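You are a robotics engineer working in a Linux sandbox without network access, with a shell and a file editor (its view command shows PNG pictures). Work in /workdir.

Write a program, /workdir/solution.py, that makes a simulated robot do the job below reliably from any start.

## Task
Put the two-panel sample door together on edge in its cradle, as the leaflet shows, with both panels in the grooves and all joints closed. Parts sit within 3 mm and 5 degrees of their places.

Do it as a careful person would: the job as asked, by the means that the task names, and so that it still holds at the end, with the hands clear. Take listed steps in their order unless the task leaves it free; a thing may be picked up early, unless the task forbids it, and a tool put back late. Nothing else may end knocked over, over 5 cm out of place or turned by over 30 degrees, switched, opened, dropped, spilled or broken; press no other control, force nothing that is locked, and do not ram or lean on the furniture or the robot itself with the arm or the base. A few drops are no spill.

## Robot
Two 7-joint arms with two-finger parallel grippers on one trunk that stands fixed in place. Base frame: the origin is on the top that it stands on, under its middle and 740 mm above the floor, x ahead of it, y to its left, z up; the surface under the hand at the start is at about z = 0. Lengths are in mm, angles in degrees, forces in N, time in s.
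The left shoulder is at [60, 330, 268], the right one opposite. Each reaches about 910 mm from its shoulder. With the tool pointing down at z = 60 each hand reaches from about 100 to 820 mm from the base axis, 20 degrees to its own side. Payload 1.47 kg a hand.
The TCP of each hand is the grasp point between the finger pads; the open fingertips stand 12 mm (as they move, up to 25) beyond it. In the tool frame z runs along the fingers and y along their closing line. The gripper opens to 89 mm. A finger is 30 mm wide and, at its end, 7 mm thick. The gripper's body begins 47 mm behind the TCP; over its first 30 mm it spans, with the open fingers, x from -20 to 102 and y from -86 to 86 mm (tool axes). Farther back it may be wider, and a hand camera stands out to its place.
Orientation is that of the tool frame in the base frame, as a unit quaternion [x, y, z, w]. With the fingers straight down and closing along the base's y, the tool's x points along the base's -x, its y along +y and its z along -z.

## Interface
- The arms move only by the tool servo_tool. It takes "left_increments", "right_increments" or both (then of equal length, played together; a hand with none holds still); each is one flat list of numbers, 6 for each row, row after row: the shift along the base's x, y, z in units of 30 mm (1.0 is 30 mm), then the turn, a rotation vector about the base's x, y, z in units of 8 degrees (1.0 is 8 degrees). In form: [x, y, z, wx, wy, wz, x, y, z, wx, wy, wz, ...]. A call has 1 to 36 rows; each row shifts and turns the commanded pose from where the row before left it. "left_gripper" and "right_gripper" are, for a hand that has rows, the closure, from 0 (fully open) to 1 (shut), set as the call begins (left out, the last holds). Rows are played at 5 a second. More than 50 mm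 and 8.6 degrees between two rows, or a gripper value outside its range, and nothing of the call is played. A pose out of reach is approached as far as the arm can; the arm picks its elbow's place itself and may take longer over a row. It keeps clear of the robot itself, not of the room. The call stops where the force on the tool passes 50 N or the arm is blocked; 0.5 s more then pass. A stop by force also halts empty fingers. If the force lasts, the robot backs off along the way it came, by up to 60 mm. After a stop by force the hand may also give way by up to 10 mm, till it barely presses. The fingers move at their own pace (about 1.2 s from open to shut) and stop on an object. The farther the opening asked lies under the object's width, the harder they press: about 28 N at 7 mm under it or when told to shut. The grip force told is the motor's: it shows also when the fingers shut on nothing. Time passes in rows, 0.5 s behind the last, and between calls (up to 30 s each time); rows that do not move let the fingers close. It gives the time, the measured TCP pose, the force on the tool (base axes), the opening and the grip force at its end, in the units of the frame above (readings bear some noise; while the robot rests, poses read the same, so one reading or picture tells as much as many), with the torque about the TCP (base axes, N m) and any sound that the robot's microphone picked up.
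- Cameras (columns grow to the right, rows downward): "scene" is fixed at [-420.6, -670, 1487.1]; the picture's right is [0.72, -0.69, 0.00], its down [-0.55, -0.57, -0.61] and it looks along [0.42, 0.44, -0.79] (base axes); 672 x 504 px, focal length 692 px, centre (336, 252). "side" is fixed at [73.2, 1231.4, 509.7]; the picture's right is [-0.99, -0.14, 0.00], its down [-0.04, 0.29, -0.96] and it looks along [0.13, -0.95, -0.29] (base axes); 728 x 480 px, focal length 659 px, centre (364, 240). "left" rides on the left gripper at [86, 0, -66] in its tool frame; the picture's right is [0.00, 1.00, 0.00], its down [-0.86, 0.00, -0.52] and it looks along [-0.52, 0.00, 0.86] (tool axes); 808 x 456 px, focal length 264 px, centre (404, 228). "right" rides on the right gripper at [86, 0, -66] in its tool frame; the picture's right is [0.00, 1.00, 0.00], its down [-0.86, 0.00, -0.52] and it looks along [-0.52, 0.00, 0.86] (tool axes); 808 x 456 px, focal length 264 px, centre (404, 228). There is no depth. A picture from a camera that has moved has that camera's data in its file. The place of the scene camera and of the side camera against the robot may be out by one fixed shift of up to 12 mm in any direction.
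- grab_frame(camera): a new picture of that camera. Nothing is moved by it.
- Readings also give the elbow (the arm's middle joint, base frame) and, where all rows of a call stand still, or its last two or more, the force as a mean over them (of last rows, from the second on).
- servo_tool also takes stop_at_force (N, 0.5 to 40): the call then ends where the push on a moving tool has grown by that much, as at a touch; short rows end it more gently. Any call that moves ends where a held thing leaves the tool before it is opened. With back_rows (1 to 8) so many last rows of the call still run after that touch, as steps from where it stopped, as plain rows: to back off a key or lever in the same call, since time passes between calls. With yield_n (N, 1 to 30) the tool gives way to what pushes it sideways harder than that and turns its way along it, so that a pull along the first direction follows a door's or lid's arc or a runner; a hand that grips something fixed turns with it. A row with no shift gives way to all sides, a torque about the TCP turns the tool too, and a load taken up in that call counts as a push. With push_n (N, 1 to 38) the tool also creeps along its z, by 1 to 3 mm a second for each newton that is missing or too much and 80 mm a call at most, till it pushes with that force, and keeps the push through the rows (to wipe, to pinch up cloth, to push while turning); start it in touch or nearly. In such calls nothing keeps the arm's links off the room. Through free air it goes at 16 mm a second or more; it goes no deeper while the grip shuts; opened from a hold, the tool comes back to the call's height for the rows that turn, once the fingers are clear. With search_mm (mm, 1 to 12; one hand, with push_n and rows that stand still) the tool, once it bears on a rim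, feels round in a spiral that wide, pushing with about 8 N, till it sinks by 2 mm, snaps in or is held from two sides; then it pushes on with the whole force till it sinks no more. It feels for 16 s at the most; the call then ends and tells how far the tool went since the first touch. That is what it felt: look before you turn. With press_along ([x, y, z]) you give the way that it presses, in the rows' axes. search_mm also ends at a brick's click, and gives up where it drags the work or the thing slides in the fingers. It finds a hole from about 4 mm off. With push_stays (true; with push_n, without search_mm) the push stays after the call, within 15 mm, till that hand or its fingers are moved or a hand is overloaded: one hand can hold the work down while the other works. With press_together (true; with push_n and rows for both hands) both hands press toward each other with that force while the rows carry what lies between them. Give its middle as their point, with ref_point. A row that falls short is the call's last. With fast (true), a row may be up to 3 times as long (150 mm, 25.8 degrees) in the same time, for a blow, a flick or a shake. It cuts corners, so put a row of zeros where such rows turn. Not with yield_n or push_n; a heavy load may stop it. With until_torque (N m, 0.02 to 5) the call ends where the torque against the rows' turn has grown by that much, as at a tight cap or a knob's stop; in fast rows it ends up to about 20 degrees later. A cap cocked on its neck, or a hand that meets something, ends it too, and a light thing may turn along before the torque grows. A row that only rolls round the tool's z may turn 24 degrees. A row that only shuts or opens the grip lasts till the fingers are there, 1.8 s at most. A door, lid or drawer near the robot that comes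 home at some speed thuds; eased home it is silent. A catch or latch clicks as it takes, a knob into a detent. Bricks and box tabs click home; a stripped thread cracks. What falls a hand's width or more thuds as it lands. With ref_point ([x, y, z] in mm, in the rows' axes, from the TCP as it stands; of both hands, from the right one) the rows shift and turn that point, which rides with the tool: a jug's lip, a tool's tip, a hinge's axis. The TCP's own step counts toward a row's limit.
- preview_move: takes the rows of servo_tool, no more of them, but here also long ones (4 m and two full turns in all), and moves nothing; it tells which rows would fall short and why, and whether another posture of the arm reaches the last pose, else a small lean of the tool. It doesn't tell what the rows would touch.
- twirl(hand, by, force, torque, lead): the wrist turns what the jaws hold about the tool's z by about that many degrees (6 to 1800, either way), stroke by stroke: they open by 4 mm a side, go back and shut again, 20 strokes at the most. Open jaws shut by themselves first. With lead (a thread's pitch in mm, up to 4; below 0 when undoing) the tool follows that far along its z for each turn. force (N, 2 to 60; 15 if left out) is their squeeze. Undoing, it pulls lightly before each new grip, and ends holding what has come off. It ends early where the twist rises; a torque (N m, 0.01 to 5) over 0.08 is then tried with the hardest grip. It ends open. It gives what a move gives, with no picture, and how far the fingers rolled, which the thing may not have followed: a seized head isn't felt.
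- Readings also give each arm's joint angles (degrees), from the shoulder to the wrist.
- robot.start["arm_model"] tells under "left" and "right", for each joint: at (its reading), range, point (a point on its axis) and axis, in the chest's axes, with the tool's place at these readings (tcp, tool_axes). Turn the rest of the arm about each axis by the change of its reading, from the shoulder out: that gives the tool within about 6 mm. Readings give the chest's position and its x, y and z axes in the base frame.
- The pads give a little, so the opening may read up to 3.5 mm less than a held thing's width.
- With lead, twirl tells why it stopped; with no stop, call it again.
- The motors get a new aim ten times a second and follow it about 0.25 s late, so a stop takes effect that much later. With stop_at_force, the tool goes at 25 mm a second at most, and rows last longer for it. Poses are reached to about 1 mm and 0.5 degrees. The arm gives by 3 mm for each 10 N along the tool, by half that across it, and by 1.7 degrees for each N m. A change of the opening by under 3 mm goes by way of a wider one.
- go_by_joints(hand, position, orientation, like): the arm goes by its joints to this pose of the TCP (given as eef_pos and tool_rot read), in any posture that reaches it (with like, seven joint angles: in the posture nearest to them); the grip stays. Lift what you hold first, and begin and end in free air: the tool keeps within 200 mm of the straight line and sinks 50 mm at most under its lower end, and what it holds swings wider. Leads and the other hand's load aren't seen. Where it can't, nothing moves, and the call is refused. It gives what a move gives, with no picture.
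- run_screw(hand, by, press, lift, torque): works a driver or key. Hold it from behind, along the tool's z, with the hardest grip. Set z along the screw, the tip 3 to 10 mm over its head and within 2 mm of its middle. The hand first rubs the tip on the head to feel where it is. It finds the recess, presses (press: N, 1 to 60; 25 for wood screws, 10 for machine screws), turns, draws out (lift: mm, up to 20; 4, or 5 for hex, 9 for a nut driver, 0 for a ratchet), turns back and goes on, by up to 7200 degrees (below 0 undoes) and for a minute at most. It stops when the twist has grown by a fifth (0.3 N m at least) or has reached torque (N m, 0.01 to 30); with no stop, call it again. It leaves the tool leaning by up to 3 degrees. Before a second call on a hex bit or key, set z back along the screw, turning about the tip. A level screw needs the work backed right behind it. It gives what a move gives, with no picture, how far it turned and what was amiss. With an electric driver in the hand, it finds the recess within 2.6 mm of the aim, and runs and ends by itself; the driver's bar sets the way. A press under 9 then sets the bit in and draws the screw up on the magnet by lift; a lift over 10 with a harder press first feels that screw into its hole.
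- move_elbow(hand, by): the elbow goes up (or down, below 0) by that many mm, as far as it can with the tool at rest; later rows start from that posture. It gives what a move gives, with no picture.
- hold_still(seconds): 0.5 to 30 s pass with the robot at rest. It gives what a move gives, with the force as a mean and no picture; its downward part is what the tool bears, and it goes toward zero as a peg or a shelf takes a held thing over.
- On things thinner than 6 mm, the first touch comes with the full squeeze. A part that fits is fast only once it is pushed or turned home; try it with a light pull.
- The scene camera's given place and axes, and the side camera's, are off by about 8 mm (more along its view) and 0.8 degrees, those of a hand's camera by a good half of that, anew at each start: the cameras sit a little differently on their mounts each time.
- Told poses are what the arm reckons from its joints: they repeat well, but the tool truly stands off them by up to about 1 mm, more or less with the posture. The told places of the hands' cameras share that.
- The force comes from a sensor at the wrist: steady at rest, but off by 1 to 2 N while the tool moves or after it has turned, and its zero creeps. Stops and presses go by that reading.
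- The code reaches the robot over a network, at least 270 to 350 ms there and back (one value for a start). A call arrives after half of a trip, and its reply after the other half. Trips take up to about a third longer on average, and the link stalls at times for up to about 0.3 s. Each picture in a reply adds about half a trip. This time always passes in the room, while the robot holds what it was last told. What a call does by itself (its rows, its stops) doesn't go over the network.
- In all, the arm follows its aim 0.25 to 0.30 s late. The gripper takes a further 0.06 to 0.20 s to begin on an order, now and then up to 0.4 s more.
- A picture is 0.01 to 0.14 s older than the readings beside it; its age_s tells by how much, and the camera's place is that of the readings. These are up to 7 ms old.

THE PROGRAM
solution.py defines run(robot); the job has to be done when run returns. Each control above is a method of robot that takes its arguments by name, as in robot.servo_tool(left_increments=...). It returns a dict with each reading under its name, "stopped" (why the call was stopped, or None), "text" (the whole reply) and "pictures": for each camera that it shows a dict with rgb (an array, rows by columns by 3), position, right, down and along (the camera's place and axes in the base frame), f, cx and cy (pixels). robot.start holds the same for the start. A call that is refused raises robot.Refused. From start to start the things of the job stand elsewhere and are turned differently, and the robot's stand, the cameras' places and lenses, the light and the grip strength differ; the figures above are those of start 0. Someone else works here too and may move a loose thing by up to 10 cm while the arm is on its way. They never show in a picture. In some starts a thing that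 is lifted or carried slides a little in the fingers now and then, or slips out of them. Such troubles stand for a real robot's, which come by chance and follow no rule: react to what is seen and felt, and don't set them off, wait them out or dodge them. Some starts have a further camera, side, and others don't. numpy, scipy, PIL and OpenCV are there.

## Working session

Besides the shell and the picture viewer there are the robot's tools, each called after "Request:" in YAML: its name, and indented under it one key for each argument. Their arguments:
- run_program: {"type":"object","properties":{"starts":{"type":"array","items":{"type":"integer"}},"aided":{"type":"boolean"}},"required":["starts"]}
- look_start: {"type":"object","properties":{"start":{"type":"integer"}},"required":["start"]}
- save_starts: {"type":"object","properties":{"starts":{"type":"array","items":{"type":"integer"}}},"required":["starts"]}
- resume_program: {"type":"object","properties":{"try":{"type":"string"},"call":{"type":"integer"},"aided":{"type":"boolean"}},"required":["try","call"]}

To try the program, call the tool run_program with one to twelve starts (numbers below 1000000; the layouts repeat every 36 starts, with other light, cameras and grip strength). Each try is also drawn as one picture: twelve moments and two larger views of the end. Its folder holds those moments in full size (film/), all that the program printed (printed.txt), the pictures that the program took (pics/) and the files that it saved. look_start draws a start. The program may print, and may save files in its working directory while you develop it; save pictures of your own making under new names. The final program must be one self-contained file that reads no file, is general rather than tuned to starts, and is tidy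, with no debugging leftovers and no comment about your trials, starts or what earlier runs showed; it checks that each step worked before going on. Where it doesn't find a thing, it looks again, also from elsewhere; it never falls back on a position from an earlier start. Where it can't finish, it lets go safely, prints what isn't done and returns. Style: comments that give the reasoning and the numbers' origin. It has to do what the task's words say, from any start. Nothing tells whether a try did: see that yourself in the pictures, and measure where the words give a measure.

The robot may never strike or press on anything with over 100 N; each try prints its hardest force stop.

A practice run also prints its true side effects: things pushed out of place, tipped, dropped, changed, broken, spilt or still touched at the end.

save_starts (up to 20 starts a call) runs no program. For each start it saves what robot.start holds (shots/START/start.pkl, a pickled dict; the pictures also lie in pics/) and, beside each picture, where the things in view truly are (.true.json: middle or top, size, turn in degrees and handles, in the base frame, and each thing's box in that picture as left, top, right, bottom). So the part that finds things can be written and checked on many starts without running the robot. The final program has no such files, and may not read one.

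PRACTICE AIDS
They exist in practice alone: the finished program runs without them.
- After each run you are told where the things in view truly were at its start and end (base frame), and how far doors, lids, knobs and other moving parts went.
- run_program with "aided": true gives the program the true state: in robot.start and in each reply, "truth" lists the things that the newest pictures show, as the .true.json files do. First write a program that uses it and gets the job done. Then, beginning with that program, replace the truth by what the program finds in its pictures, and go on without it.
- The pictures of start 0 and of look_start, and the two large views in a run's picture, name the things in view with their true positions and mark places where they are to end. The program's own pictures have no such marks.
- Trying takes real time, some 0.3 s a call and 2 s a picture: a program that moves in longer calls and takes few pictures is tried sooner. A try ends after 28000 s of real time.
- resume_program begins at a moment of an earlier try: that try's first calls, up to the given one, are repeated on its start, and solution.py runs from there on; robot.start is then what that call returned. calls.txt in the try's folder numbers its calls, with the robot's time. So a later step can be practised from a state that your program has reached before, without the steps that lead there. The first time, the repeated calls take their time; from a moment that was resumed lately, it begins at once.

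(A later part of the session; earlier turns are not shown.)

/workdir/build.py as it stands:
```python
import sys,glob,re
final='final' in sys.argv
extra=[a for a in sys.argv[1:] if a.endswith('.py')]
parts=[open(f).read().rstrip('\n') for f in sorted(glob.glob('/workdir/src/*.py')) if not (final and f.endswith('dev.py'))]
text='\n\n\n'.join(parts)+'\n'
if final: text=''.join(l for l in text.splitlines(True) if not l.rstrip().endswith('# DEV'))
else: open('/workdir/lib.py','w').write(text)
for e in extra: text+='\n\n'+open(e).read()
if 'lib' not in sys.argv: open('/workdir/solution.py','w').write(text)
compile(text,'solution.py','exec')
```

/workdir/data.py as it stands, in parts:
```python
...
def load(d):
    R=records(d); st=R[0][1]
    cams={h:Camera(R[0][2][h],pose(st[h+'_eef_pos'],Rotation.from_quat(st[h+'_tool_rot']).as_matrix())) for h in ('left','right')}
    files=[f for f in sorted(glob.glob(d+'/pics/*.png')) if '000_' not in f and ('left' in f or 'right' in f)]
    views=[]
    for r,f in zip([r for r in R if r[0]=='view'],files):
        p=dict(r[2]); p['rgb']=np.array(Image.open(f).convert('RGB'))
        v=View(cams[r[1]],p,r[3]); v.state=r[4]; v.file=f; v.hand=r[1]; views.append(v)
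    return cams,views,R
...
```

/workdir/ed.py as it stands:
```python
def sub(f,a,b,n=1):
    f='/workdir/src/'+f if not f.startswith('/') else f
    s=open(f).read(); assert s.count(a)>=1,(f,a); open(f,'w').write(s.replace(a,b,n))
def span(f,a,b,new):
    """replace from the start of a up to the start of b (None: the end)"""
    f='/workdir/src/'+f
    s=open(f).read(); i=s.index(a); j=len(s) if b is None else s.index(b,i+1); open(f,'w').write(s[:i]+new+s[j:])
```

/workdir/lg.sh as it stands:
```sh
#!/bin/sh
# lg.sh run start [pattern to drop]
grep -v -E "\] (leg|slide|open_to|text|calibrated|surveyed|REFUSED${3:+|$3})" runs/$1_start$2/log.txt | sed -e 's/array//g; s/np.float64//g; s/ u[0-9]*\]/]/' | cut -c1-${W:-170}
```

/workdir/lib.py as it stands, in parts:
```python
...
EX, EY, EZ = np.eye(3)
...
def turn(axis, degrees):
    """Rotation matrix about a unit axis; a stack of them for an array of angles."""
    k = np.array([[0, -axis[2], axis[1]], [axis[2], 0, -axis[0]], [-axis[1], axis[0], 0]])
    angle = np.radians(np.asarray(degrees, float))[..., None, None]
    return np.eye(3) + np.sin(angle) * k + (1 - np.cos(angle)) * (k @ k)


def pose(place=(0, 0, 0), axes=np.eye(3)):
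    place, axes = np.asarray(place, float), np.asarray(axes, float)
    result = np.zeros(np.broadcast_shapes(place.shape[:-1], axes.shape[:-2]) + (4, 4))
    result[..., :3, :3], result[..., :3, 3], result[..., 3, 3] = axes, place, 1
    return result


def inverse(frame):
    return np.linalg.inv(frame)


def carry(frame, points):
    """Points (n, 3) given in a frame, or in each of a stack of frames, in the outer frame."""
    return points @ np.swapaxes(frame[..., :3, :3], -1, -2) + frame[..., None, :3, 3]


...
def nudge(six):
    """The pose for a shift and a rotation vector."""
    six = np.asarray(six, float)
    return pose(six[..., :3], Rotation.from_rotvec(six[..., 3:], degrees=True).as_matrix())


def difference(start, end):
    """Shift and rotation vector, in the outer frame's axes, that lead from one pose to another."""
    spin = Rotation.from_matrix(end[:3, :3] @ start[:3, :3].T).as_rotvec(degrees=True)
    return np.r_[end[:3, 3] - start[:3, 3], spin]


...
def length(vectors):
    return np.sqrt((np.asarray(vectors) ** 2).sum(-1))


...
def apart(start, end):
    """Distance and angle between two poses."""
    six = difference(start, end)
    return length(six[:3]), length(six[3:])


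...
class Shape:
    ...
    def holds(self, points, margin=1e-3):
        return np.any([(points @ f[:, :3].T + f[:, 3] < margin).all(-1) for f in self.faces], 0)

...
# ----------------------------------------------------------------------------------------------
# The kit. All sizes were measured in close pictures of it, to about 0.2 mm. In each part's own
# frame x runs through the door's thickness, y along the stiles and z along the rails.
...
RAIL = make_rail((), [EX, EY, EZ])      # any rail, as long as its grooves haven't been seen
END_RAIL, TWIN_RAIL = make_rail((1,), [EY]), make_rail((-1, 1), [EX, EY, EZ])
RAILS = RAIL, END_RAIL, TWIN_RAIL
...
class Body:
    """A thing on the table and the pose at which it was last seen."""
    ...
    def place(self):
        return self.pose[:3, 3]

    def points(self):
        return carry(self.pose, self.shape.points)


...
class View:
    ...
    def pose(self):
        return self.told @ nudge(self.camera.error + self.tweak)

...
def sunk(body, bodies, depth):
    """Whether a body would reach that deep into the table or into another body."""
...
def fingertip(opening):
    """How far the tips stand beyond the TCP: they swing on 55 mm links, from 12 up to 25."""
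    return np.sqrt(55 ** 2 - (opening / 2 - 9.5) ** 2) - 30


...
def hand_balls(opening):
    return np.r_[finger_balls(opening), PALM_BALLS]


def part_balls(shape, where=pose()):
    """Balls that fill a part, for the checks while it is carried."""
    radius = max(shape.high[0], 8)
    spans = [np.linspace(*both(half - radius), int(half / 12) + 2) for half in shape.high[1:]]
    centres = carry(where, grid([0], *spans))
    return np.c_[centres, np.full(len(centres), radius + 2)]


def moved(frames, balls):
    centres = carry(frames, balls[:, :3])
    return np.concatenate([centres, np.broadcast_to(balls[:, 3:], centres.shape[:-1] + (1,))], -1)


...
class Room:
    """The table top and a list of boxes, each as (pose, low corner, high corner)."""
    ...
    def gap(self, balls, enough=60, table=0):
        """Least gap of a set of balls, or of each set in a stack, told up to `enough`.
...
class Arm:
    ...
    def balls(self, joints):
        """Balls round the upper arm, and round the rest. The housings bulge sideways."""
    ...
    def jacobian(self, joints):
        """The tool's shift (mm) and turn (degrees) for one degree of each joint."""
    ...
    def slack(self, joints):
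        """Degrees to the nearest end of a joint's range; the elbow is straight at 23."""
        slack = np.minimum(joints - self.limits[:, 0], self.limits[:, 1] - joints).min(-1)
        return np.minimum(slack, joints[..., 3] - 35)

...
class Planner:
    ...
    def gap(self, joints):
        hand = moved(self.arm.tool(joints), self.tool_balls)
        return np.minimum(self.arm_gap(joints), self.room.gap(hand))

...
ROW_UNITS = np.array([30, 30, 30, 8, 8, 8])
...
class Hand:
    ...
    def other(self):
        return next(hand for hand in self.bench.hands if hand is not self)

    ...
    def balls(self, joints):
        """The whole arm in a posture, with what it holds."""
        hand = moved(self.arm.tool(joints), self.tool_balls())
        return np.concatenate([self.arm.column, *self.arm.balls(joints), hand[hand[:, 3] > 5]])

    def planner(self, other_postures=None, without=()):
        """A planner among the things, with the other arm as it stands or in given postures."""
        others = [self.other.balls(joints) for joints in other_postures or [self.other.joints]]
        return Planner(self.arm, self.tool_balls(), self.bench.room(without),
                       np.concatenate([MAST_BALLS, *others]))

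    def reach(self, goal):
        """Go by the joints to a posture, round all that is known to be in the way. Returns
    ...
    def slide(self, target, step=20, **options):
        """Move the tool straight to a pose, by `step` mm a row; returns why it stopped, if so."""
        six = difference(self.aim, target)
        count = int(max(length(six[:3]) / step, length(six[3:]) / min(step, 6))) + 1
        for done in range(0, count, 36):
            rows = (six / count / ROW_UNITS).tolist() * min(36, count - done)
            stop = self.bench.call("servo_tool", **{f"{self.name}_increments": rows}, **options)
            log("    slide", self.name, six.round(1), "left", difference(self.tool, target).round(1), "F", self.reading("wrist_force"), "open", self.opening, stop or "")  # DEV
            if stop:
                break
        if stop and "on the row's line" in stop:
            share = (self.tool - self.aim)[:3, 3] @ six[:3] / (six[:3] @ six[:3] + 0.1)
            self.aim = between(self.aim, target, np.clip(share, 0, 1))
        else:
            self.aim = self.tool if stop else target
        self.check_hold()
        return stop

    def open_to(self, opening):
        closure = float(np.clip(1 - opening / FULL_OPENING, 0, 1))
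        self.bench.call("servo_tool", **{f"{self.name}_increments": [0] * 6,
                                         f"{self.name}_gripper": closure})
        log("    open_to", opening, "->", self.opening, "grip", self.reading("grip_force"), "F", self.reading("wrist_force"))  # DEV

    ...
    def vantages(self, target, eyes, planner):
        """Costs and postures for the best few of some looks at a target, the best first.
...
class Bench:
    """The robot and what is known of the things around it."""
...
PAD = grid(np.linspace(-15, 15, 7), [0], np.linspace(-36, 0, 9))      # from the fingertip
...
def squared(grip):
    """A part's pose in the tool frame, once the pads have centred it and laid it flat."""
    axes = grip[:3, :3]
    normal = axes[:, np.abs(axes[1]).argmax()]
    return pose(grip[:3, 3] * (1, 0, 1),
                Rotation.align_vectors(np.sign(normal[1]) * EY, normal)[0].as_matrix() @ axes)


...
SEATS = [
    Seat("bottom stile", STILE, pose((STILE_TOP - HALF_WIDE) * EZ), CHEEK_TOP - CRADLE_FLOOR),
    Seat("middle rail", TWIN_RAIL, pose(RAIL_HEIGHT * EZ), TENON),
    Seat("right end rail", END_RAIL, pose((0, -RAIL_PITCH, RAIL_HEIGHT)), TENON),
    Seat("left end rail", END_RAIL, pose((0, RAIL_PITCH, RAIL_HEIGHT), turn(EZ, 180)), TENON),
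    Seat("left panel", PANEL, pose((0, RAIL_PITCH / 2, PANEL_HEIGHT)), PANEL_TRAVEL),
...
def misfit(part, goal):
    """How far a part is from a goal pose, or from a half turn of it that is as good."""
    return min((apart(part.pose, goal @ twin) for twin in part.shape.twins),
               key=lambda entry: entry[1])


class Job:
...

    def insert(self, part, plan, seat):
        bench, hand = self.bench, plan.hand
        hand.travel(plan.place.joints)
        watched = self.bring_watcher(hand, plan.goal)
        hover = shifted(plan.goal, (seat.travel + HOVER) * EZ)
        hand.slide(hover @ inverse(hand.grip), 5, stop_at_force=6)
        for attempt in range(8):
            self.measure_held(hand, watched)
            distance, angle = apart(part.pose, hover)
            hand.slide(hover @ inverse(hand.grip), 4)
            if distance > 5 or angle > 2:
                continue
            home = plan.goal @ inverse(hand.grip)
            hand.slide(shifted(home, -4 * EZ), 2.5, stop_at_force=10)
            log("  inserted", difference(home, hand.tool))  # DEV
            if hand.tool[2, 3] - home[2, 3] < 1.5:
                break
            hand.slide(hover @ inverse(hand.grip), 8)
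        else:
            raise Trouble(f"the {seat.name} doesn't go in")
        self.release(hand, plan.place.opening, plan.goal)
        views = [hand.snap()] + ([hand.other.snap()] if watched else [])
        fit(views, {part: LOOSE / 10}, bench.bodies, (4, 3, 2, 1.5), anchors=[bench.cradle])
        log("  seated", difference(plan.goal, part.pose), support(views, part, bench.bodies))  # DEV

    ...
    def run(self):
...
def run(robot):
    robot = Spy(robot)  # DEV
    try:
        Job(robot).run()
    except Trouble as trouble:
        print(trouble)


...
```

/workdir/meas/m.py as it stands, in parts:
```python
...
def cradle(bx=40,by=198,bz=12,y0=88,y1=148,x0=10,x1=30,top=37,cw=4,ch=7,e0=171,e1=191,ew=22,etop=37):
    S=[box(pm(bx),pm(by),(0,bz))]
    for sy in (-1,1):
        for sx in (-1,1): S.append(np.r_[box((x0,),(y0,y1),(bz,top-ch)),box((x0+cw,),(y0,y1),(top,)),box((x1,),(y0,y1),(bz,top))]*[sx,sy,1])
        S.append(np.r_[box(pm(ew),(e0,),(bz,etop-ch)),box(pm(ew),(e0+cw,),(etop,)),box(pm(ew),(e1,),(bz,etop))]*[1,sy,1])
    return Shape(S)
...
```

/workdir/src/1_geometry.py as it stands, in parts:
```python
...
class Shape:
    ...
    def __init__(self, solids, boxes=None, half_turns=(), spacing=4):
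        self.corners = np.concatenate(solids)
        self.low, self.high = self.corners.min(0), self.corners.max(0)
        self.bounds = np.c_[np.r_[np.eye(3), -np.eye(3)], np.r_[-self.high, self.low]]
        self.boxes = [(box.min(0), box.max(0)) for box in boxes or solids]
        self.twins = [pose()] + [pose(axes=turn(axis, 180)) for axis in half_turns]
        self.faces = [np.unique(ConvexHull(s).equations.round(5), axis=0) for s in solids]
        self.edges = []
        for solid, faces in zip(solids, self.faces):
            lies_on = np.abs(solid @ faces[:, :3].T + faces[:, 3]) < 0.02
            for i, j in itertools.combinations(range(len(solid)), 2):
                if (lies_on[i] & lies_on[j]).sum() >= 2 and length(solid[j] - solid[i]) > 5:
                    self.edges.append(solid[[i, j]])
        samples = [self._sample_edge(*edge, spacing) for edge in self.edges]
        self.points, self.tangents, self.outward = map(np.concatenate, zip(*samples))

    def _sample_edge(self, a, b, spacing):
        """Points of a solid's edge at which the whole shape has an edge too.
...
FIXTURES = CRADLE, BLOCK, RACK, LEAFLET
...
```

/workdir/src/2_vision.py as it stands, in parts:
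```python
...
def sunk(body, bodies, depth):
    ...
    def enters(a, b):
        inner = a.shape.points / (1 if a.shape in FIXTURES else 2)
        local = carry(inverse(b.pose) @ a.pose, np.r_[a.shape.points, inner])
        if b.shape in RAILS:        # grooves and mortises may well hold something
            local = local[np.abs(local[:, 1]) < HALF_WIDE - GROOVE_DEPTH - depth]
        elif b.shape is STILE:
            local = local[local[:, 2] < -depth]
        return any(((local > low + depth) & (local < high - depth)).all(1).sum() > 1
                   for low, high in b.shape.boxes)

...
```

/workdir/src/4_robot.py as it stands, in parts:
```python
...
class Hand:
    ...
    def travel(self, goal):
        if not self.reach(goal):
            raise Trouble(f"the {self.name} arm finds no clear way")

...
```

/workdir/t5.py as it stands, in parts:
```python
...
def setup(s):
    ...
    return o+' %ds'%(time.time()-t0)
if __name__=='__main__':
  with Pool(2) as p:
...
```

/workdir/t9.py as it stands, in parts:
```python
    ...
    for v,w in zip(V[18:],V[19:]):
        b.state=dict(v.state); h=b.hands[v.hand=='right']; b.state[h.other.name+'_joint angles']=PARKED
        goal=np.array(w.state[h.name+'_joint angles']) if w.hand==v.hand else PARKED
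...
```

Request:
run_program:
  starts: [1,3,5,8,11,12]
  aided: true

```text
start 1: the program crashed; ended at 374 s after 170 calls; force stops 0; side effects: sd stile1 is still touched; picture: runs/013_start1/film.png
truly, at the start (base frame, mm): grooved door stile middle [202.0, 429.0, 23.0], turned 101.0 degrees; grooved door stile middle [167.0, -55.0, 23.0], turned -92.0 degrees; door end rail middle [473.0, 235.0, 10.0], turned 52.0 degrees; twin-grooved door rail middle [166.0, 197.0, 10.0], turned 87.0 degrees; door end rail middle [514.0, 119.0, 10.0], turned -135.0 degrees; small primed panel middle [320.0, -250.0, 78.0], turned -90.0 degrees; small primed panel middle [390.0, -250.0, 78.0], turned -90.0 degrees; leaflet middle [562.0, -274.0, 133.0], turned -84.0 degrees
truly, at the end (base frame, mm): grooved door stile middle [324.0, 68.0, 102.0], turned -90.0 degrees; grooved door stile middle [167.0, -55.0, 23.0], turned -92.0 degrees; door end rail middle [473.0, 235.0, 10.0], turned 52.0 degrees; twin-grooved door rail middle [166.0, 197.0, 10.0], turned 87.0 degrees; door end rail middle [514.0, 119.0, 10.0], turned -135.0 degrees; small primed panel middle [320.0, -250.0, 78.0], turned -90.0 degrees; small primed panel middle [390.0, -250.0, 78.0], turned -90.0 degrees; leaflet middle [562.0, -274.0, 133.0], turned -84.0 degrees; thick washer middle [240.0, -695.0, 24.0], turned -90.0 degrees; thick washer middle [240.0, -745.0, 24.0], turned -90.0 degrees
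Traceback (most recent call last):
  File "solution.py", line 1868, in run
    Job(robot).run()
    ~~~~~~~~~~~~~~^^
  File "solution.py", line 1852, in run
    self.advance(seat)
    ~~~~~~~~~~~~^^^^^^
  File "solution.py", line 1677, in advance
    self.insert(part, plan, seat)
    ~~~~~~~~~~~^^^^^^^^^^^^^^^^^^
  File "solution.py", line 1783, in insert
    watched = self.bring_watcher(hand, plan.goal)
  File "solution.py", line 1774, in bring_watcher
    vantage = hand.other.vantage(target, eyes, hand.other.planner(postures))
              ^^^^^^^^^^^^^^^^^^
AttributeError: 'Hand' object has no attribute 'vantage'. Did you mean: 'vantages'?

start 3: the program crashed; ended at 345 s after 153 calls; force stops 0; side effects: sd stile1 is still touched; picture: runs/013_start3/film.png
truly, at the start (base frame, mm): grooved door stile middle [474.0, 148.0, 23.0], turned -118.0 degrees; grooved door stile middle [195.0, -136.0, 23.0], turned -98.0 degrees; door end rail middle [161.0, 120.0, 10.0], turned -82.0 degrees; twin-grooved door rail middle [400.0, 505.0, 10.0], turned -40.0 degrees; door end rail middle [210.0, 305.0, 10.0], turned 168.0 degrees; small primed panel middle [320.0, -300.0, 78.0], turned -90.0 degrees; small primed panel middle [390.0, -300.0, 78.0], turned -90.0 degrees; leaflet middle [556.0, -238.0, 133.0], turned -93.0 degrees
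truly, at the end (base frame, mm): grooved door stile middle [325.0, 21.0, 103.0], turned -90.0 degrees; grooved door stile middle [195.0, -136.0, 23.0], turned -98.0 degrees; door end rail middle [161.0, 120.0, 10.0], turned -82.0 degrees; door end rail middle [239.0, 364.0, 10.0], turned 169.0 degrees; small primed panel middle [320.0, -300.0, 78.0], turned -90.0 degrees; small primed panel middle [390.0, -300.0, 78.0], turned -90.0 degrees; leaflet middle [556.0, -238.0, 133.0], turned -93.0 degrees; thick washer middle [240.0, -745.0, 24.0], turned -90.0 degrees
Traceback (most recent call last):
  File "solution.py", line 1868, in run
    Job(robot).run()
    ~~~~~~~~~~~~~~^^
  File "solution.py", line 1852, in run
    self.advance(seat)
    ~~~~~~~~~~~~^^^^^^
  File "solution.py", line 1677, in advance
    self.insert(part, plan, seat)
    ~~~~~~~~~~~^^^^^^^^^^^^^^^^^^
  File "solution.py", line 1783, in insert
    watched = self.bring_watcher(hand, plan.goal)
  File "solution.py", line 1774, in bring_watcher
    vantage = hand.other.vantage(target, eyes, hand.other.planner(postures))
              ^^^^^^^^^^^^^^^^^^
AttributeError: 'Hand' object has no attribute 'vantage'. Did you mean: 'vantages'?

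start 5: the program crashed; ended at 360 s after 161 calls; force stops 0; side effects: sd stile1 is still touched; picture: runs/013_start5/film.png
truly, at the start (base frame, mm): grooved door stile middle [361.0, 195.0, 23.0], turned -8.0 degrees; grooved door stile middle [213.0, -148.0, 23.0], turned -81.0 degrees; door end rail middle [114.0, 166.0, 10.0], turned 117.0 degrees; twin-grooved door rail middle [609.0, 238.0, 10.0], turned 26.0 degrees; door end rail middle [427.0, 32.0, 10.0], turned 7.0 degrees; small primed panel middle [321.0, -350.0, 78.0], turned -90.0 degrees; small primed panel middle [390.0, -350.0, 78.0], turned -90.0 degrees; leaflet middle [559.0, -359.0, 133.0], turned -90.0 degrees
truly, at the end (base frame, mm): grooved door stile middle [324.0, -28.0, 103.0], turned 90.0 degrees; grooved door stile middle [213.0, -148.0, 23.0], turned -81.0 degrees; door end rail middle [114.0, 166.0, 10.0], turned 117.0 degrees; twin-grooved door rail middle [609.0, 238.0, 10.0], turned 26.0 degrees; door end rail middle [427.0, 32.0, 10.0], turned 7.0 degrees; small primed panel middle [321.0, -350.0, 78.0], turned -90.0 degrees; small primed panel middle [390.0, -350.0, 78.0], turned -90.0 degrees; leaflet middle [559.0, -359.0, 133.0], turned -90.0 degrees
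Traceback (most recent call last):
  File "solution.py", line 1868, in run
    Job(robot).run()
    ~~~~~~~~~~~~~~^^
  File "solution.py", line 1852, in run
    self.advance(seat)
    ~~~~~~~~~~~~^^^^^^
  File "solution.py", line 1677, in advance
    self.insert(part, plan, seat)
    ~~~~~~~~~~~^^^^^^^^^^^^^^^^^^
  File "solution.py", line 1783, in insert
    watched = self.bring_watcher(hand, plan.goal)
  File "solution.py", line 1774, in bring_watcher
    vantage = hand.other.vantage(target, eyes, hand.other.planner(postures))
              ^^^^^^^^^^^^^^^^^^
AttributeError: 'Hand' object has no attribute 'vantage'. Did you mean: 'vantages'?

start 8: the program crashed; ended at 239 s after 109 calls; force stops 0; side effects: sd stile1 is still touched; picture: runs/013_start8/film.png
truly, at the start (base frame, mm): grooved door stile middle [207.0, 244.0, 23.0], turned -90.0 degrees; grooved door stile middle [176.0, -195.0, 23.0], turned -77.0 degrees; door end rail middle [403.0, 413.0, 10.0], turned 48.0 degrees; twin-grooved door rail middle [86.0, 171.0, 10.0], turned -135.0 degrees; door end rail middle [397.0, 146.0, 10.0], turned 12.0 degrees; small primed panel middle [270.0, -300.0, 78.0], turned -90.0 degrees; small primed panel middle [340.0, -300.0, 78.0], turned -90.0 degrees; leaflet middle [503.0, -245.0, 133.0], turned -84.0 degrees
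truly, at the end (base frame, mm): grooved door stile middle [275.0, 20.0, 104.0], turned 90.0 degrees; grooved door stile middle [176.0, -195.0, 23.0], turned -77.0 degrees; door end rail middle [403.0, 413.0, 10.0], turned 48.0 degrees; twin-grooved door rail middle [86.0, 171.0, 10.0], turned -135.0 degrees; door end rail middle [397.0, 146.0, 10.0], turned 12.0 degrees; small primed panel middle [270.0, -300.0, 78.0], turned -90.0 degrees; small primed panel middle [340.0, -300.0, 78.0], turned -90.0 degrees; leaflet middle [503.0, -245.0, 133.0], turned -84.0 degrees
Traceback (most recent call last):
  File "solution.py", line 1868, in run
    Job(robot).run()
    ~~~~~~~~~~~~~~^^
  File "solution.py", line 1852, in run
    self.advance(seat)
    ~~~~~~~~~~~~^^^^^^
  File "solution.py", line 1677, in advance
    self.insert(part, plan, seat)
    ~~~~~~~~~~~^^^^^^^^^^^^^^^^^^
  File "solution.py", line 1783, in insert
    watched = self.bring_watcher(hand, plan.goal)
  File "solution.py", line 1774, in bring_watcher
    vantage = hand.other.vantage(target, eyes, hand.other.planner(postures))
              ^^^^^^^^^^^^^^^^^^
AttributeError: 'Hand' object has no attribute 'vantage'. Did you mean: 'vantages'?

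start 11: the program crashed; ended at 241 s after 105 calls; force stops 0; side effects: sd stile1 is still touched; picture: runs/013_start11/film.png
truly, at the start (base frame, mm): grooved door stile middle [160.0, 66.0, 23.0], turned -75.0 degrees; grooved door stile middle [255.0, -209.0, 23.0], turned -87.0 degrees; door end rail middle [572.0, 214.0, 10.0], turned -24.0 degrees; twin-grooved door rail middle [479.0, 386.0, 10.0], turned 128.0 degrees; door end rail middle [537.0, -4.0, 10.0], turned 81.0 degrees; small primed panel middle [321.0, -350.0, 78.0], turned -90.0 degrees; small primed panel middle [390.0, -350.0, 78.0], turned -90.0 degrees; leaflet middle [542.0, -336.0, 133.0], turned -99.0 degrees
truly, at the end (base frame, mm): grooved door stile middle [326.0, -32.0, 103.0], turned -90.0 degrees; grooved door stile middle [255.0, -209.0, 23.0], turned -87.0 degrees; door end rail middle [572.0, 214.0, 10.0], turned -24.0 degrees; twin-grooved door rail middle [479.0, 386.0, 10.0], turned 128.0 degrees; door end rail middle [537.0, -4.0, 10.0], turned 81.0 degrees; small primed panel middle [321.0, -350.0, 78.0], turned -90.0 degrees; small primed panel middle [390.0, -350.0, 78.0], turned -90.0 degrees; leaflet middle [542.0, -336.0, 133.0], turned -99.0 degrees
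Traceback (most recent call last):
  File "solution.py", line 1868, in run
    Job(robot).run()
    ~~~~~~~~~~~~~~^^
  File "solution.py", line 1852, in run
    self.advance(seat)
    ~~~~~~~~~~~~^^^^^^
  File "solution.py", line 1677, in advance
    self.insert(part, plan, seat)
    ~~~~~~~~~~~^^^^^^^^^^^^^^^^^^
  File "solution.py", line 1783, in insert
    watched = self.bring_watcher(hand, plan.goal)
  File "solution.py", line 1774, in bring_watcher
    vantage = hand.other.vantage(target, eyes, hand.other.planner(postures))
              ^^^^^^^^^^^^^^^^^^
AttributeError: 'Hand' object has no attribute 'vantage'. Did you mean: 'vantages'?

start 12: the program crashed; ended at 220 s after 97 calls; force stops 0; side effects: sd stile1 is still touched; picture: runs/013_start12/film.png
truly, at the start (base frame, mm): grooved door stile middle [112.0, 717.0, 23.0], turned -133.0 degrees; grooved door stile middle [230.0, 231.0, 23.0], turned -75.0 degrees; door end rail middle [575.0, 695.0, 10.0], turned -55.0 degrees; twin-grooved door rail middle [179.0, 495.0, 10.0], turned -47.0 degrees; door end rail middle [461.0, 612.0, 10.0], turned -116.0 degrees; small primed panel middle [320.0, 150.0, 78.0], turned -90.0 degrees; small primed panel middle [389.0, 150.0, 78.0], turned -90.0 degrees; leaflet middle [526.0, 338.0, 133.0], turned -90.0 degrees; drilled jig plate middle [324.0, -275.0, 16.0], turned -90.0 degrees
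truly, at the end (base frame, mm): grooved door stile middle [325.0, 471.0, 103.0], turned -90.0 degrees; grooved door stile middle [230.0, 231.0, 23.0], turned -75.0 degrees; door end rail middle [575.0, 695.0, 10.0], turned -55.0 degrees; twin-grooved door rail middle [179.0, 495.0, 10.0], turned -47.0 degrees; door end rail middle [461.0, 612.0, 10.0], turned -116.0 degrees; small primed panel middle [320.0, 150.0, 78.0], turned -90.0 degrees; small primed panel middle [389.0, 150.0, 78.0], turned -90.0 degrees; leaflet middle [526.0, 338.0, 133.0], turned -90.0 degrees
Traceback (most recent call last):
  File "solution.py", line 1868, in run
    Job(robot).run()
    ~~~~~~~~~~~~~~^^
  File "solution.py", line 1852, in run
    self.advance(seat)
    ~~~~~~~~~~~~^^^^^^
  File "solution.py", line 1677, in advance
    self.insert(part, plan, seat)
    ~~~~~~~~~~~^^^^^^^^^^^^^^^^^^
  File "solution.py", line 1783, in insert
    watched = self.bring_watcher(hand, plan.goal)
  File "solution.py", line 1774, in bring_watcher
    vantage = hand.other.vantage(target, eyes, hand.other.planner(postures))
              ^^^^^^^^^^^^^^^^^^
AttributeError: 'Hand' object has no attribute 'vantage'. Did you mean: 'vantages'?
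```

```bash
cd /workdir && python3 - <<'E'
from ed import *
span('7_job.py','''        vantage = hand.other.vantage(''','''    def insert(''','''        vantages = hand.other.vantages(target, eyes, hand.other.planner(postures))
        log("  watcher", [round(float(v[0]), 1) for v in vantages])  # DEV
        return any(hand.other.reach(joints) for _, joints in vantages[:5])

''')
E
cat > mock.py <<'E'
"""kinematic stand-in for the robot, with vision stubbed: python3 mock.py [-v] [drop=N] starts..."""
from data import *
import lib, traceback
from t5 import setup
from multiprocessing import Pool
class Fake:
    class Refused(Exception): pass
    def __init__(s,n,drop):
        job=setup(n); b=job.bench; s.true=b.bodies; s.extent,s.fences=b.extent,b.fences
        s.base=b.state; s.arm={h.name:h.arm for h in b.hands}; s.mount={h.name:h.camera.mount for h in b.hands}
        s.q={h.name:h.joints for h in b.hands}; s.open=dict(left=89,right=89); s.held=dict(left=None,right=None)
        s.t=0; s.calls=0; s.pics=0; s.picks=0; s.drop=drop; s.rng=np.random.default_rng(n); s.notes=[]
        s.seats=[(x.shape,b.cradle.pose@x.pose) for x in SEATS]
        s.start=s.reply()
    def tool(s,h): return s.arm[h].tool(s.q[h])
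    def reply(s,stop=None):
        r=dict(s.base,stopped=stop,t=s.t,text=''); s.calls+=1; s.t+=0.9
        for h in s.q:
            T=s.tool(h); r.update({h+'_eef_pos':T[:3,3],h+'_tool_rot':Rotation.from_matrix(T[:3,:3]).as_quat(),h+'_joint angles':s.q[h],h+'_opening':s.open[h],h+'_grip_force':28*(s.held[h] is not None or s.open[h]<1)})
        return r
    def move(s,h,q):
        s.q[h]=q
        if s.held[h]: s.held[h][0].pose=s.tool(h)@s.held[h][1]
        hs=[x[0] for x in s.held.values() if x]
        g=Room([(b.pose,*x) for b in s.true if b not in hs for x in b.shape.boxes]).gap(np.r_[moved(s.tool(h),hand_balls(s.open[h])),s.arm[h].balls(q)[1]])
        if g<-1.5: s.notes.append('hit%d'%s.calls)
        return g
    def go_by_joints(s,hand,like,position,orientation):
        q0=s.q[hand]
        for k,q in enumerate(np.linspace(q0,like,8)):
            s.move(hand,q)
            if k==3 and s.held[hand] and s.picks in s.drop:
                b=s.held[hand][0]; s.held[hand]=None; s.open[hand]=max(0,s.open[hand]-12)
                room=Room([(o.pose,*x) for o in s.true if o is not b for x in o.shape.boxes])
                for k in range(999):
                    p=pose(np.r_[s.rng.normal(b.place[:2],30+k/3),b.shape.high[0]],turn(EZ,s.rng.uniform(0,360))@turn(EY,90))
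                    if room.gap(moved(p,part_balls(b.shape)),table=-99)>0 and p[0,3]>170: break
                b.pose=p; return s.reply('the held thing left the tool')
        s.t+=2; return s.reply()
    def hold_still(s,seconds): return s.reply()
    def grab_frame(s,camera):
        T=s.tool(camera)@s.mount[camera]; s.pics+=1
        return dict(pictures={camera:dict(s.base['pictures'][camera],position=T[:3,3],right=T[:3,0],down=T[:3,1],along=T[:3,2])})
    def servo_tool(s,stop_at_force=None,**k):
        for h in s.q:
            if h+'_increments' not in k: continue
            rows=np.reshape(k[h+'_increments'],(-1,6))*ROW_UNITS; T=s.tool(h); s.t+=len(rows)/5
            assert len(rows)<=36 and length(rows[:,:3]).max()<=50 and length(rows[:,3:]).max()<=8.6
            if h+'_gripper' in k:
                w=89*(1-k[h+'_gripper']); s.held[h]=None
                for b in s.true[4:]:
                    rel=inverse(T)@b.pose; pad=carry(inverse(rel),PAD+(0,0,fingertip(w)))
                    width=2*np.abs(rel[1,:3])@b.shape.boxes[0][1] if np.abs(rel[1,:3]).max()<.97 else 2*b.shape.boxes[0][1][np.abs(rel[1,:3]).argmax()]
                    if b.shape.holds(pad,4).any() and w<width<s.open[h]+1:
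                        s.held[h]=(b,squared(rel)); w=width; s.picks+=1
                s.open[h]=w
            for row in rows:
                for _ in range(3):
                    T=pose(T[:3,3]+row[:3]/3,nudge(row/3)[:3,:3]@T[:3,:3])
                    if not row.any(): continue
                    q=s.q[h]
                    for _ in range(2): q=q+np.linalg.pinv(s.arm[h].jacobian(q))@difference(s.arm[h].tool(q),T)
                    if s.arm[h].slack(q)<0: s.notes.append('limit%d'%s.calls)
                    g=s.move(h,q)
                    if stop_at_force and row[2]<0:
                        b=s.held[h] and s.held[h][0]
                        if g<-0.3 or b and (b.points()[:,2].min()<0.3 or any(sh is b.shape and length((p[:3,3]-b.place)[:2])<3 and -3<b.place[2]-p[2,3]<0.3 for sh,p in s.seats) or sunk(b,s.true,1)):
                            return s.reply("touch; the commanded pose now lies on the row's line")
        return s.reply()
def stub(R):
    def same(a,b): return a is b or (a in RAILS and b in RAILS)
    def near(shape,where,tol):
        c=[(apart(where,t.pose@w),t.pose@w,t) for t in R.true if same(t.shape,shape) for w in (RAIL if shape in RAILS else shape).twins]
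        c=[x for x in c if x[0][0]<tol and x[0][1]<tol]
        return min(c,key=lambda x:sum(x[0]))[1:] if c else None
    def mk(shape,p): b=Body(shape,p.copy()); b.share=1; return b
    lib.calibrate=lambda v:None; lib.lines_in_space=lambda v:np.zeros((0,2,3))
    def find(views,lines,shape,bodies,most=1):
        return [mk(shape,t.pose) for t in R.true if same(t.shape,shape) and not any(same(b.shape,shape) and length(b.place-t.place)<8 for b in bodies)][:most]
    def find_near(views,shape,guess,*a,**k):
        n=near(shape,guess,15); return mk(shape,n[0]) if n and views else None
    def fit(views,spreads,*a,**k):
        for b in spreads:
            n=near(b.shape,b.pose,5)
            if n and views: b.pose=n[0].copy()
        return {b:np.zeros(6) for b in spreads}
    def groove_signs(views,b,bodies):
        t=near(b.shape,b.pose,5)[1]
        return np.array([1.,1]) if t.shape is TWIN_RAIL else np.array([-1.,1])*np.sign(t.pose[:3,1]@b.pose[:3,1])
    lib.find,lib.find_near,lib.fit,lib.groove_signs=find,find_near,fit,groove_signs
    lib.support=lambda views,b,bodies:((100 if near(b.shape,b.pose,2) else 10)*len(views),100*len(views))
    def fence_in(b): b.extent,b.fences=R.extent,R.fences
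    lib.Bench.fence_in=fence_in
def one(n):
    drop=[int(x) for a in sys.argv if a.startswith('drop=') for x in a[5:].split(',')]
    R=Fake(n,drop); stub(R); L=[]; t=time.time()
    def log(*a): L.append('c%d '%R.calls+' '.join(' '.join(str(round(x,2) if isinstance(x,float) else x) for x in a).split()))
    lib.log=log; lib.print=log
    try: lib.run(R); end=''
    except Exception: end=traceback.format_exc()[-700:]
    open(f'meas/mock{n}.txt','w').write('\n'.join(L))
    ok=sum(any(b.shape is sh and misfit(b,p)[0]<2 and misfit(b,p)[1]<3 for b in R.true) for sh,p in R.seats)
    tr=[l.split('TROUBLE ')[1][:40] for l in L if 'TROUBLE' in l]
    return f"{n}: {ok}/7 t{R.t:.0f} pics{R.pics} picks{R.picks} cpu{time.time()-t:.0f} nopath{sum('NO PATH' in l for l in L)} nowatch{sum('watcher []' in l for l in L)} {list(dict.fromkeys(R.notes))[:5] or ''} {tr or ''} {end}"
if __name__=='__main__':
    with Pool(2,maxtasksperchild=1) as p:
        for r in p.imap(one,[int(a) for a in sys.argv[1:] if a.isdigit()] or range(36)): print(r,flush=True)
E
python3 build.py; timeout 570 python3 mock.py 3 12
```

```text
3: 0/7 t305 pics53 picks0 cpu54 nopath0 nowatch0 ['hit75', 'hit99', 'hit120', 'hit143'] ["the fingers didn't close on the part", "the fingers didn't close on the part", "the fingers didn't close on the part", "the fingers didn't close on the part"] 
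12: 0/7 t268 pics54 picks0 cpu61 nopath0 nowatch0 ['hit69', 'hit90', 'hit111', 'hit132'] ["the fingers didn't close on the part", "the fingers didn't close on the part", "the fingers didn't close on the part", "the fingers didn't close on the part"] 
```

```bash
cd /workdir && for s in 1 3 5; do echo "== $s"; W=150 ./lg.sh 013 $s "recheck|confirm|no look" | head -14; done
```

```text
== 1
[c85 p23 t189] grooves (([513., 118., 10.]), ([ 1. , -0.1])) (([472., 233., 10.]), ([-0.35, 1. ])) (([166., 196., 10.]), ([1., 1.]))
[c85 p23 t189] == advance bottom stile stile [201.89 427.81 22.33] wanted t 189.30
[c92 p25 t203] pick left cost 2.64 tcp [ 0. -6.47 16.5 ] z [ 0. 0.26 -0.97] width 19.00 43.00 43.00
[c104 p27 t233] NO PATH left [-139.3, 48.0, 110.7, 153.7, 143.9, -56.2, -75.8] [-79.0, 0.1, 129.3, 134.8, -11.4, 57.4, -32.5] [-71.6, -30.2, -2.1, 110
[c104 p27 t233] TROUBLE the left arm finds no clear way
[c127 p31 t282] doubt endrail [472.3 233.44 10.12] 1 78 169 [-0.1 0.45 -0.28 -0.03 -0.03 -0.02]
[c127 p31 t282] doubt twin [165.83 196.33 10.25] 1 0 109 [ 0. 0. 0. 0. -0. 0.]
[c130 p32 t289] searched [([202.13, 427.55])] ('panel', ([ 388.4, -250.4, 78.4])) ('panel', ([ 319.2, -250.4, 78.8])) ('stile', ([202.1, 427.6, 23.4])
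[c145 p37 t319] searched [([165.83, 196.33])] ('panel', ([ 388.4, -250.4, 78.4])) ('panel', ([ 319.2, -250.4, 78.8])) ('stile', ([202.1, 427.6, 23.4])
[c145 p37 t319] == advance bottom stile stile [202.13 427.55 23.37] wanted t 319.60
[c151 p39 t332] pick left cost 2.74 tcp [ 0. -6.47 12.67] z [ 0. 0.26 -0.97] width 19.00 43.00 43.00
[c160 p41 t354] doubt endrail [472.3 233.44 10.12] 1 71 146 [ 0.18 0.33 -0.62 -0.04 -0.03 -0.02]
== 3
[c90 p23 t199] doubt rail [210.77 305.07 10. ] 1 31 78 [ 0.23 -0. -0.47 -0.03 0.02 -0.01]
[c97 p25 t214] doubt rail [210.77 305.07 10. ] 1 33 243 [-0.2 0.05 -0.18 -0.02 -0.01 0.02]
[c97 p25 t214] FORGET rail [210.77 305.07 10. ]
[c97 p25 t214] TROUBLE a part is no longer where it was
[c114 p30 t252] searched [([210.77, 305.07])] ('panel', ([ 320.8, -298.6, 78.6])) ('panel', ([ 389.9, -299.4, 78.3])) ('stile', ([474.4, 148.3, 22.7])
[c130 p35 t287] searched [([154.8, 427.2])] ('panel', ([ 320.8, -298.6, 78.6])) ('panel', ([ 389.9, -299.4, 78.3])) ('stile', ([474.4, 148.3, 22.7])) 
[c137 p37 t305] grooves (([160., 120., 9.]), ([-0.29, 1. ])) (([400., 506., 10.]), ([1., 1.])) (([239., 365., 10.]), ([1. , 0.07]))
[c137 p37 t305] == advance bottom stile stile [474.4 148.27 22.66] wanted t 305.80
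[c143 p39 t318] pick left cost 0.47 tcp [ 0. 0. 13.53] z [ 0. -0. -1.] width 19.00 43.00 43.00
== 5
[c75 p20 t163] NO PATH left [-81.0, -12.0, 126.7, 138.7, 18.1, 80.4, -101.5] [-5.3, 11.9, 141.6, 161.8, -37.3, 74.6, -112.0] [-72.3, -30.1, -1.7, 110.
[c75 p20 t163] NO PATH left [-81.0, -12.0, 126.7, 138.7, 18.1, 80.4, -101.5] [-7.5, 14.8, 152.5, 158.2, -29.4, 82.1, -112.0] [-72.3, -30.1, -1.7, 110.
[c75 p20 t163] NO PATH left [-81.0, -12.0, 126.7, 138.7, 18.1, 80.4, -101.5] [-29.5, 24.4, 151.1, 164.2, -36.5, 72.6, -140.0] [-72.3, -30.1, -1.7, 110
[c99 p24 t216] NO PATH left [-1.4, 9.8, 47.3, 139.7, 5.4, 77.1, -87.9] [115.2, 19.3, 47.6, 150.3, -34.6, 89.2, -144.0] [-72.4, -30.0, -1.6, 110.1, -0.
[c99 p24 t216] NO PATH left [-1.4, 9.8, 47.3, 139.7, 5.4, 77.1, -87.9] [-5.4, 12.2, 141.7, 161.8, -37.4, 74.9, -112.0] [-72.4, -30.0, -1.6, 110.1, -0.
[c99 p24 t216] NO PATH left [-1.4, 9.8, 47.3, 139.7, 5.4, 77.1, -87.9] [128.4, 33.4, 33.6, 149.6, 136.4, -64.2, 36.0] [-72.4, -30.0, -1.6, 110.1, -0.8
[c130 p30 t281] NO PATH left [0.0, 9.5, 45.9, 139.7, 5.8, 77.0, -88.6] [115.5, 19.3, 47.3, 150.3, -34.6, 89.2, -144.0] [-72.1, -29.9, -1.9, 110.0, -0.
[c130 p30 t281] NO PATH left [0.0, 9.5, 45.9, 139.7, 5.8, 77.0, -88.6] [-5.5, 12.0, 141.8, 161.8, -37.3, 74.8, -112.0] [-72.1, -29.9, -1.9, 110.0, -0.
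[c130 p30 t281] NO PATH left [0.0, 9.5, 45.9, 139.7, 5.8, 77.0, -88.6] [128.6, 33.4, 33.5, 149.6, 136.4, -64.1, 36.0] [-72.1, -29.9, -1.9, 110.0, -0.9
[c137 p31 t300] grooves (([426., 31., 9.]), ([ 2. , -0.56])) (([113., 167., 10.]), ([-0.78, -0. ])) (([608., 238., 9.]), ([2. , 1.31]))
[c137 p31 t300] == advance bottom stile stile [360.24 195.8 22.31] wanted t 300.20
[c147 p33 t322] pick right cost 0.74 tcp [0. 0. 9.7] z [ 0. -0. -1.] width 19.00 33.00 43.00
[c158 p35 t350] doubt stile [360.24 196.22 22.98] 1 116 242 [-0.03 -0.68 0.21 0.03 -0.02 0.1 ]
[c158 p35 t350] doubt stile [360.24 196.22 22.98] 1 116 242 [-0.03 -0.68 0.21 0.03 -0.02 0.1 ]
```

```bash
cd /workdir && grep -A8 "pick left" meas/mock3.txt | head -12 | cut -c1-200; python3 -c "
import pickle;print([n for n,p in pickle.load(open('meas/found3.pkl','rb'))[0]])"
```

```text
c69 pick left cost 0.61 tcp [ 0. 0. 13.53] z [ 0. -0. -1.] width 19.0 43.0 43.0
c70 open_to 43.0 -> 43.0 grip 0.0 F [0. 0. 0.]
c71 leg left [474. 149. 106.] [ 28. 7. -5. 131. 1. 42. -95.] off 0 open 43.0
c73 slide left [ 0.4 -0.2 -70. 0. -0. 0. ] left [ 0. 0. 0. 0. -0. 0.] F [0. 0. 0.] open 43.0
c75 open_to 7.0 -> 7.0 grip 0.0 F [0. 0. 0.]
c75 TROUBLE the fingers didn't close on the part
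c76 slide left [-0.4 0.2 70. 0. 0. 0. ] left [ 0. 0. 0. 0. -0. 0.] F [0. 0. 0.] open 7.0
c77 leg left [511. 58. 313.] [ 34. 16. -4. 81. 1. 90. -56.] off 0 open 7.0
c79 leg left [576. 166. 312.] [ 18. 17. -6. 81. 13. 87. -16.] off 0 open 7.0
--
c93 pick left cost 0.67 tcp [ 0. 0. 17.35] z [ 0. -0. -1.] width 19.0 43.0 43.0
c94 open_to 43.0 -> 43.0 grip 0.0 F [0. 0. 0.]
['cradle', 'leaflet', 'stile', 'stile', 'block', 'rack', 'panel', 'panel', 'rail', 'rail', 'rail']
```

```bash
cd /workdir && python3 - <<'E'
from ed import *
sub('/workdir/mock.py','for b in s.true[4:]:','for b in [b for b in s.true if b.shape not in FIXTURES]:')
sub('4_robot.py','''        if not self.reach(goal):
''','''        if not any(self.reach(goal) for _ in range(4)):     # each try draws new waypoints
''')
E
python3 build.py; timeout 570 python3 mock.py 3 12
```

```text
3: 1/7 t756 pics123 picks5 cpu74 nopath5 nowatch0  ["the middle rail doesn't go in", "the middle rail doesn't go in", "the middle rail doesn't go in", "the middle rail doesn't go in"] 
12: 1/7 t838 pics126 picks5 cpu81 nopath0 nowatch0  ["the middle rail doesn't go in", "the middle rail doesn't go in", "the middle rail doesn't go in", "the middle rail doesn't go in"] 
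```

```bash
cd /workdir && python3 - <<'E'
from ed import *
sub('2_vision.py','''        inner = a.shape.points / (1 if a.shape in FIXTURES else 2)
        local = carry(inverse(b.pose) @ a.pose, np.r_[a.shape.points, inner])
''','''        local = carry(inverse(b.pose) @ a.pose, a.shape.probes)
''')
sub('1_geometry.py','''zip(*samples))
''','''zip(*samples))
        self.probes = np.r_[self.points, self.points[self.holds(self.points / 2)] / 2]
''')
E
python3 build.py; timeout 570 python3 mock.py 3 12
```

```text
3: 7/7 t650 pics76 picks7 cpu73 nopath5 nowatch0   
12: 7/7 t662 pics79 picks7 cpu76 nopath0 nowatch0   
```

```bash
cd /workdir && (nohup sh -c 'nice python3 mock.py > meas/mock.txt 2>&1' >/dev/null 2>&1 &) ; (nohup sh -c 'sleep 200; ps aux --sort=-%cpu | head -8 | cut -c1-150 > meas/ps.txt' >/dev/null 2>&1 &)
```

```text
(no output)
```

Request:
run_program:
  starts: [3,8,11,12]
  aided: true

```text
start 3: the program ran to its end; ended at 792 s after 345 calls; force stops 0; side effects: none; picture: runs/014_start3/film.png
truly, at the start (base frame, mm): grooved door stile middle [474.0, 148.0, 23.0], turned -118.0 degrees; grooved door stile middle [195.0, -136.0, 23.0], turned -98.0 degrees; door end rail middle [161.0, 120.0, 10.0], turned -82.0 degrees; twin-grooved door rail middle [400.0, 505.0, 10.0], turned -40.0 degrees; door end rail middle [210.0, 305.0, 10.0], turned 168.0 degrees; small primed panel middle [320.0, -300.0, 78.0], turned -90.0 degrees; small primed panel middle [390.0, -300.0, 78.0], turned -90.0 degrees; leaflet middle [556.0, -238.0, 133.0], turned -93.0 degrees
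truly, at the end (base frame, mm): grooved door stile middle [325.0, 20.0, 35.0], turned -90.0 degrees; grooved door stile middle [195.0, -136.0, 23.0], turned -98.0 degrees; door end rail middle [325.0, -128.0, 122.0], turned 90.0 degrees; twin-grooved door rail middle [325.0, 20.0, 122.0], turned 90.0 degrees; door end rail middle [373.0, 242.0, 10.0], turned -86.0 degrees; small primed panel middle [320.0, -300.0, 78.0], turned -90.0 degrees; small primed panel middle [390.0, -300.0, 78.0], turned -90.0 degrees; thick washer middle [240.0, -745.0, 24.0], turned -90.0 degrees
['left end rail', 'left panel', 'right panel', 'top stile']

start 8: the program ran to its end; ended at 187 s after 88 calls; force stops 4, the hardest at 67 N; side effects: none; picture: runs/014_start8/film.png
truly, at the start (base frame, mm): grooved door stile middle [207.0, 244.0, 23.0], turned -90.0 degrees; grooved door stile middle [176.0, -195.0, 23.0], turned -77.0 degrees; door end rail middle [403.0, 413.0, 10.0], turned 48.0 degrees; twin-grooved door rail middle [86.0, 171.0, 10.0], turned -135.0 degrees; door end rail middle [397.0, 146.0, 10.0], turned 12.0 degrees; small primed panel middle [270.0, -300.0, 78.0], turned -90.0 degrees; small primed panel middle [340.0, -300.0, 78.0], turned -90.0 degrees; leaflet middle [503.0, -245.0, 133.0], turned -84.0 degrees
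truly, at the end (base frame, mm): grooved door stile middle [207.0, 244.0, 23.0], turned -90.0 degrees; grooved door stile middle [176.0, -195.0, 23.0], turned -77.0 degrees; door end rail middle [403.0, 413.0, 10.0], turned 48.0 degrees; twin-grooved door rail middle [86.0, 171.0, 10.0], turned -135.0 degrees; door end rail middle [365.0, 190.0, 10.0], turned 6.0 degrees; small primed panel middle [270.0, -300.0, 78.0], turned -90.0 degrees; small primed panel middle [340.0, -300.0, 78.0], turned -90.0 degrees; thick washer middle [190.0, -745.0, 24.0], turned -90.0 degrees
['bottom stile', 'middle rail', 'right end rail', 'left end rail', 'left panel', 'right panel', 'top stile']

start 11: the program ran to its end; ended at 1193 s after 583 calls; force stops 0; side effects: none; picture: runs/014_start11/film.png
truly, at the start (base frame, mm): grooved door stile middle [160.0, 66.0, 23.0], turned -75.0 degrees; grooved door stile middle [255.0, -209.0, 23.0], turned -87.0 degrees; door end rail middle [572.0, 214.0, 10.0], turned -24.0 degrees; twin-grooved door rail middle [479.0, 386.0, 10.0], turned 128.0 degrees; door end rail middle [537.0, -4.0, 10.0], turned 81.0 degrees; small primed panel middle [321.0, -350.0, 78.0], turned -90.0 degrees; small primed panel middle [390.0, -350.0, 78.0], turned -90.0 degrees; leaflet middle [542.0, -336.0, 133.0], turned -99.0 degrees
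truly, at the end (base frame, mm): grooved door stile middle [325.0, -30.0, 35.0], turned -90.0 degrees; grooved door stile middle [325.0, -31.0, 210.0], turned 90.0 degrees; door end rail middle [325.0, 117.0, 122.0], turned -90.0 degrees; twin-grooved door rail middle [325.0, -30.0, 122.0], turned -90.0 degrees; door end rail middle [325.0, -178.0, 122.0], turned 90.0 degrees; small primed panel middle [325.0, 43.0, 121.0], turned -90.0 degrees; small primed panel middle [325.0, -104.0, 121.0], turned -90.0 degrees
[]

start 12: the program ran to its end; ended at 976 s after 491 calls; force stops 0; side effects: none; picture: runs/014_start12/film.png
truly, at the start (base frame, mm): grooved door stile middle [112.0, 717.0, 23.0], turned -133.0 degrees; grooved door stile middle [230.0, 231.0, 23.0], turned -75.0 degrees; door end rail middle [575.0, 695.0, 10.0], turned -55.0 degrees; twin-grooved door rail middle [179.0, 495.0, 10.0], turned -47.0 degrees; door end rail middle [461.0, 612.0, 10.0], turned -116.0 degrees; small primed panel middle [320.0, 150.0, 78.0], turned -90.0 degrees; small primed panel middle [389.0, 150.0, 78.0], turned -90.0 degrees; leaflet middle [526.0, 338.0, 133.0], turned -90.0 degrees; drilled jig plate middle [324.0, -275.0, 16.0], turned -90.0 degrees
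truly, at the end (base frame, mm): grooved door stile middle [325.0, 470.0, 35.0], turned -90.0 degrees; grooved door stile middle [325.0, 471.0, 210.0], turned 90.0 degrees; door end rail middle [324.0, 618.0, 122.0], turned -90.0 degrees; twin-grooved door rail middle [325.0, 471.0, 122.0], turned 90.0 degrees; door end rail middle [326.0, 323.0, 122.0], turned 90.0 degrees; small primed panel middle [325.0, 545.0, 121.0], turned 90.0 degrees; small primed panel middle [326.0, 398.0, 121.0], turned -90.0 degrees
[]
```

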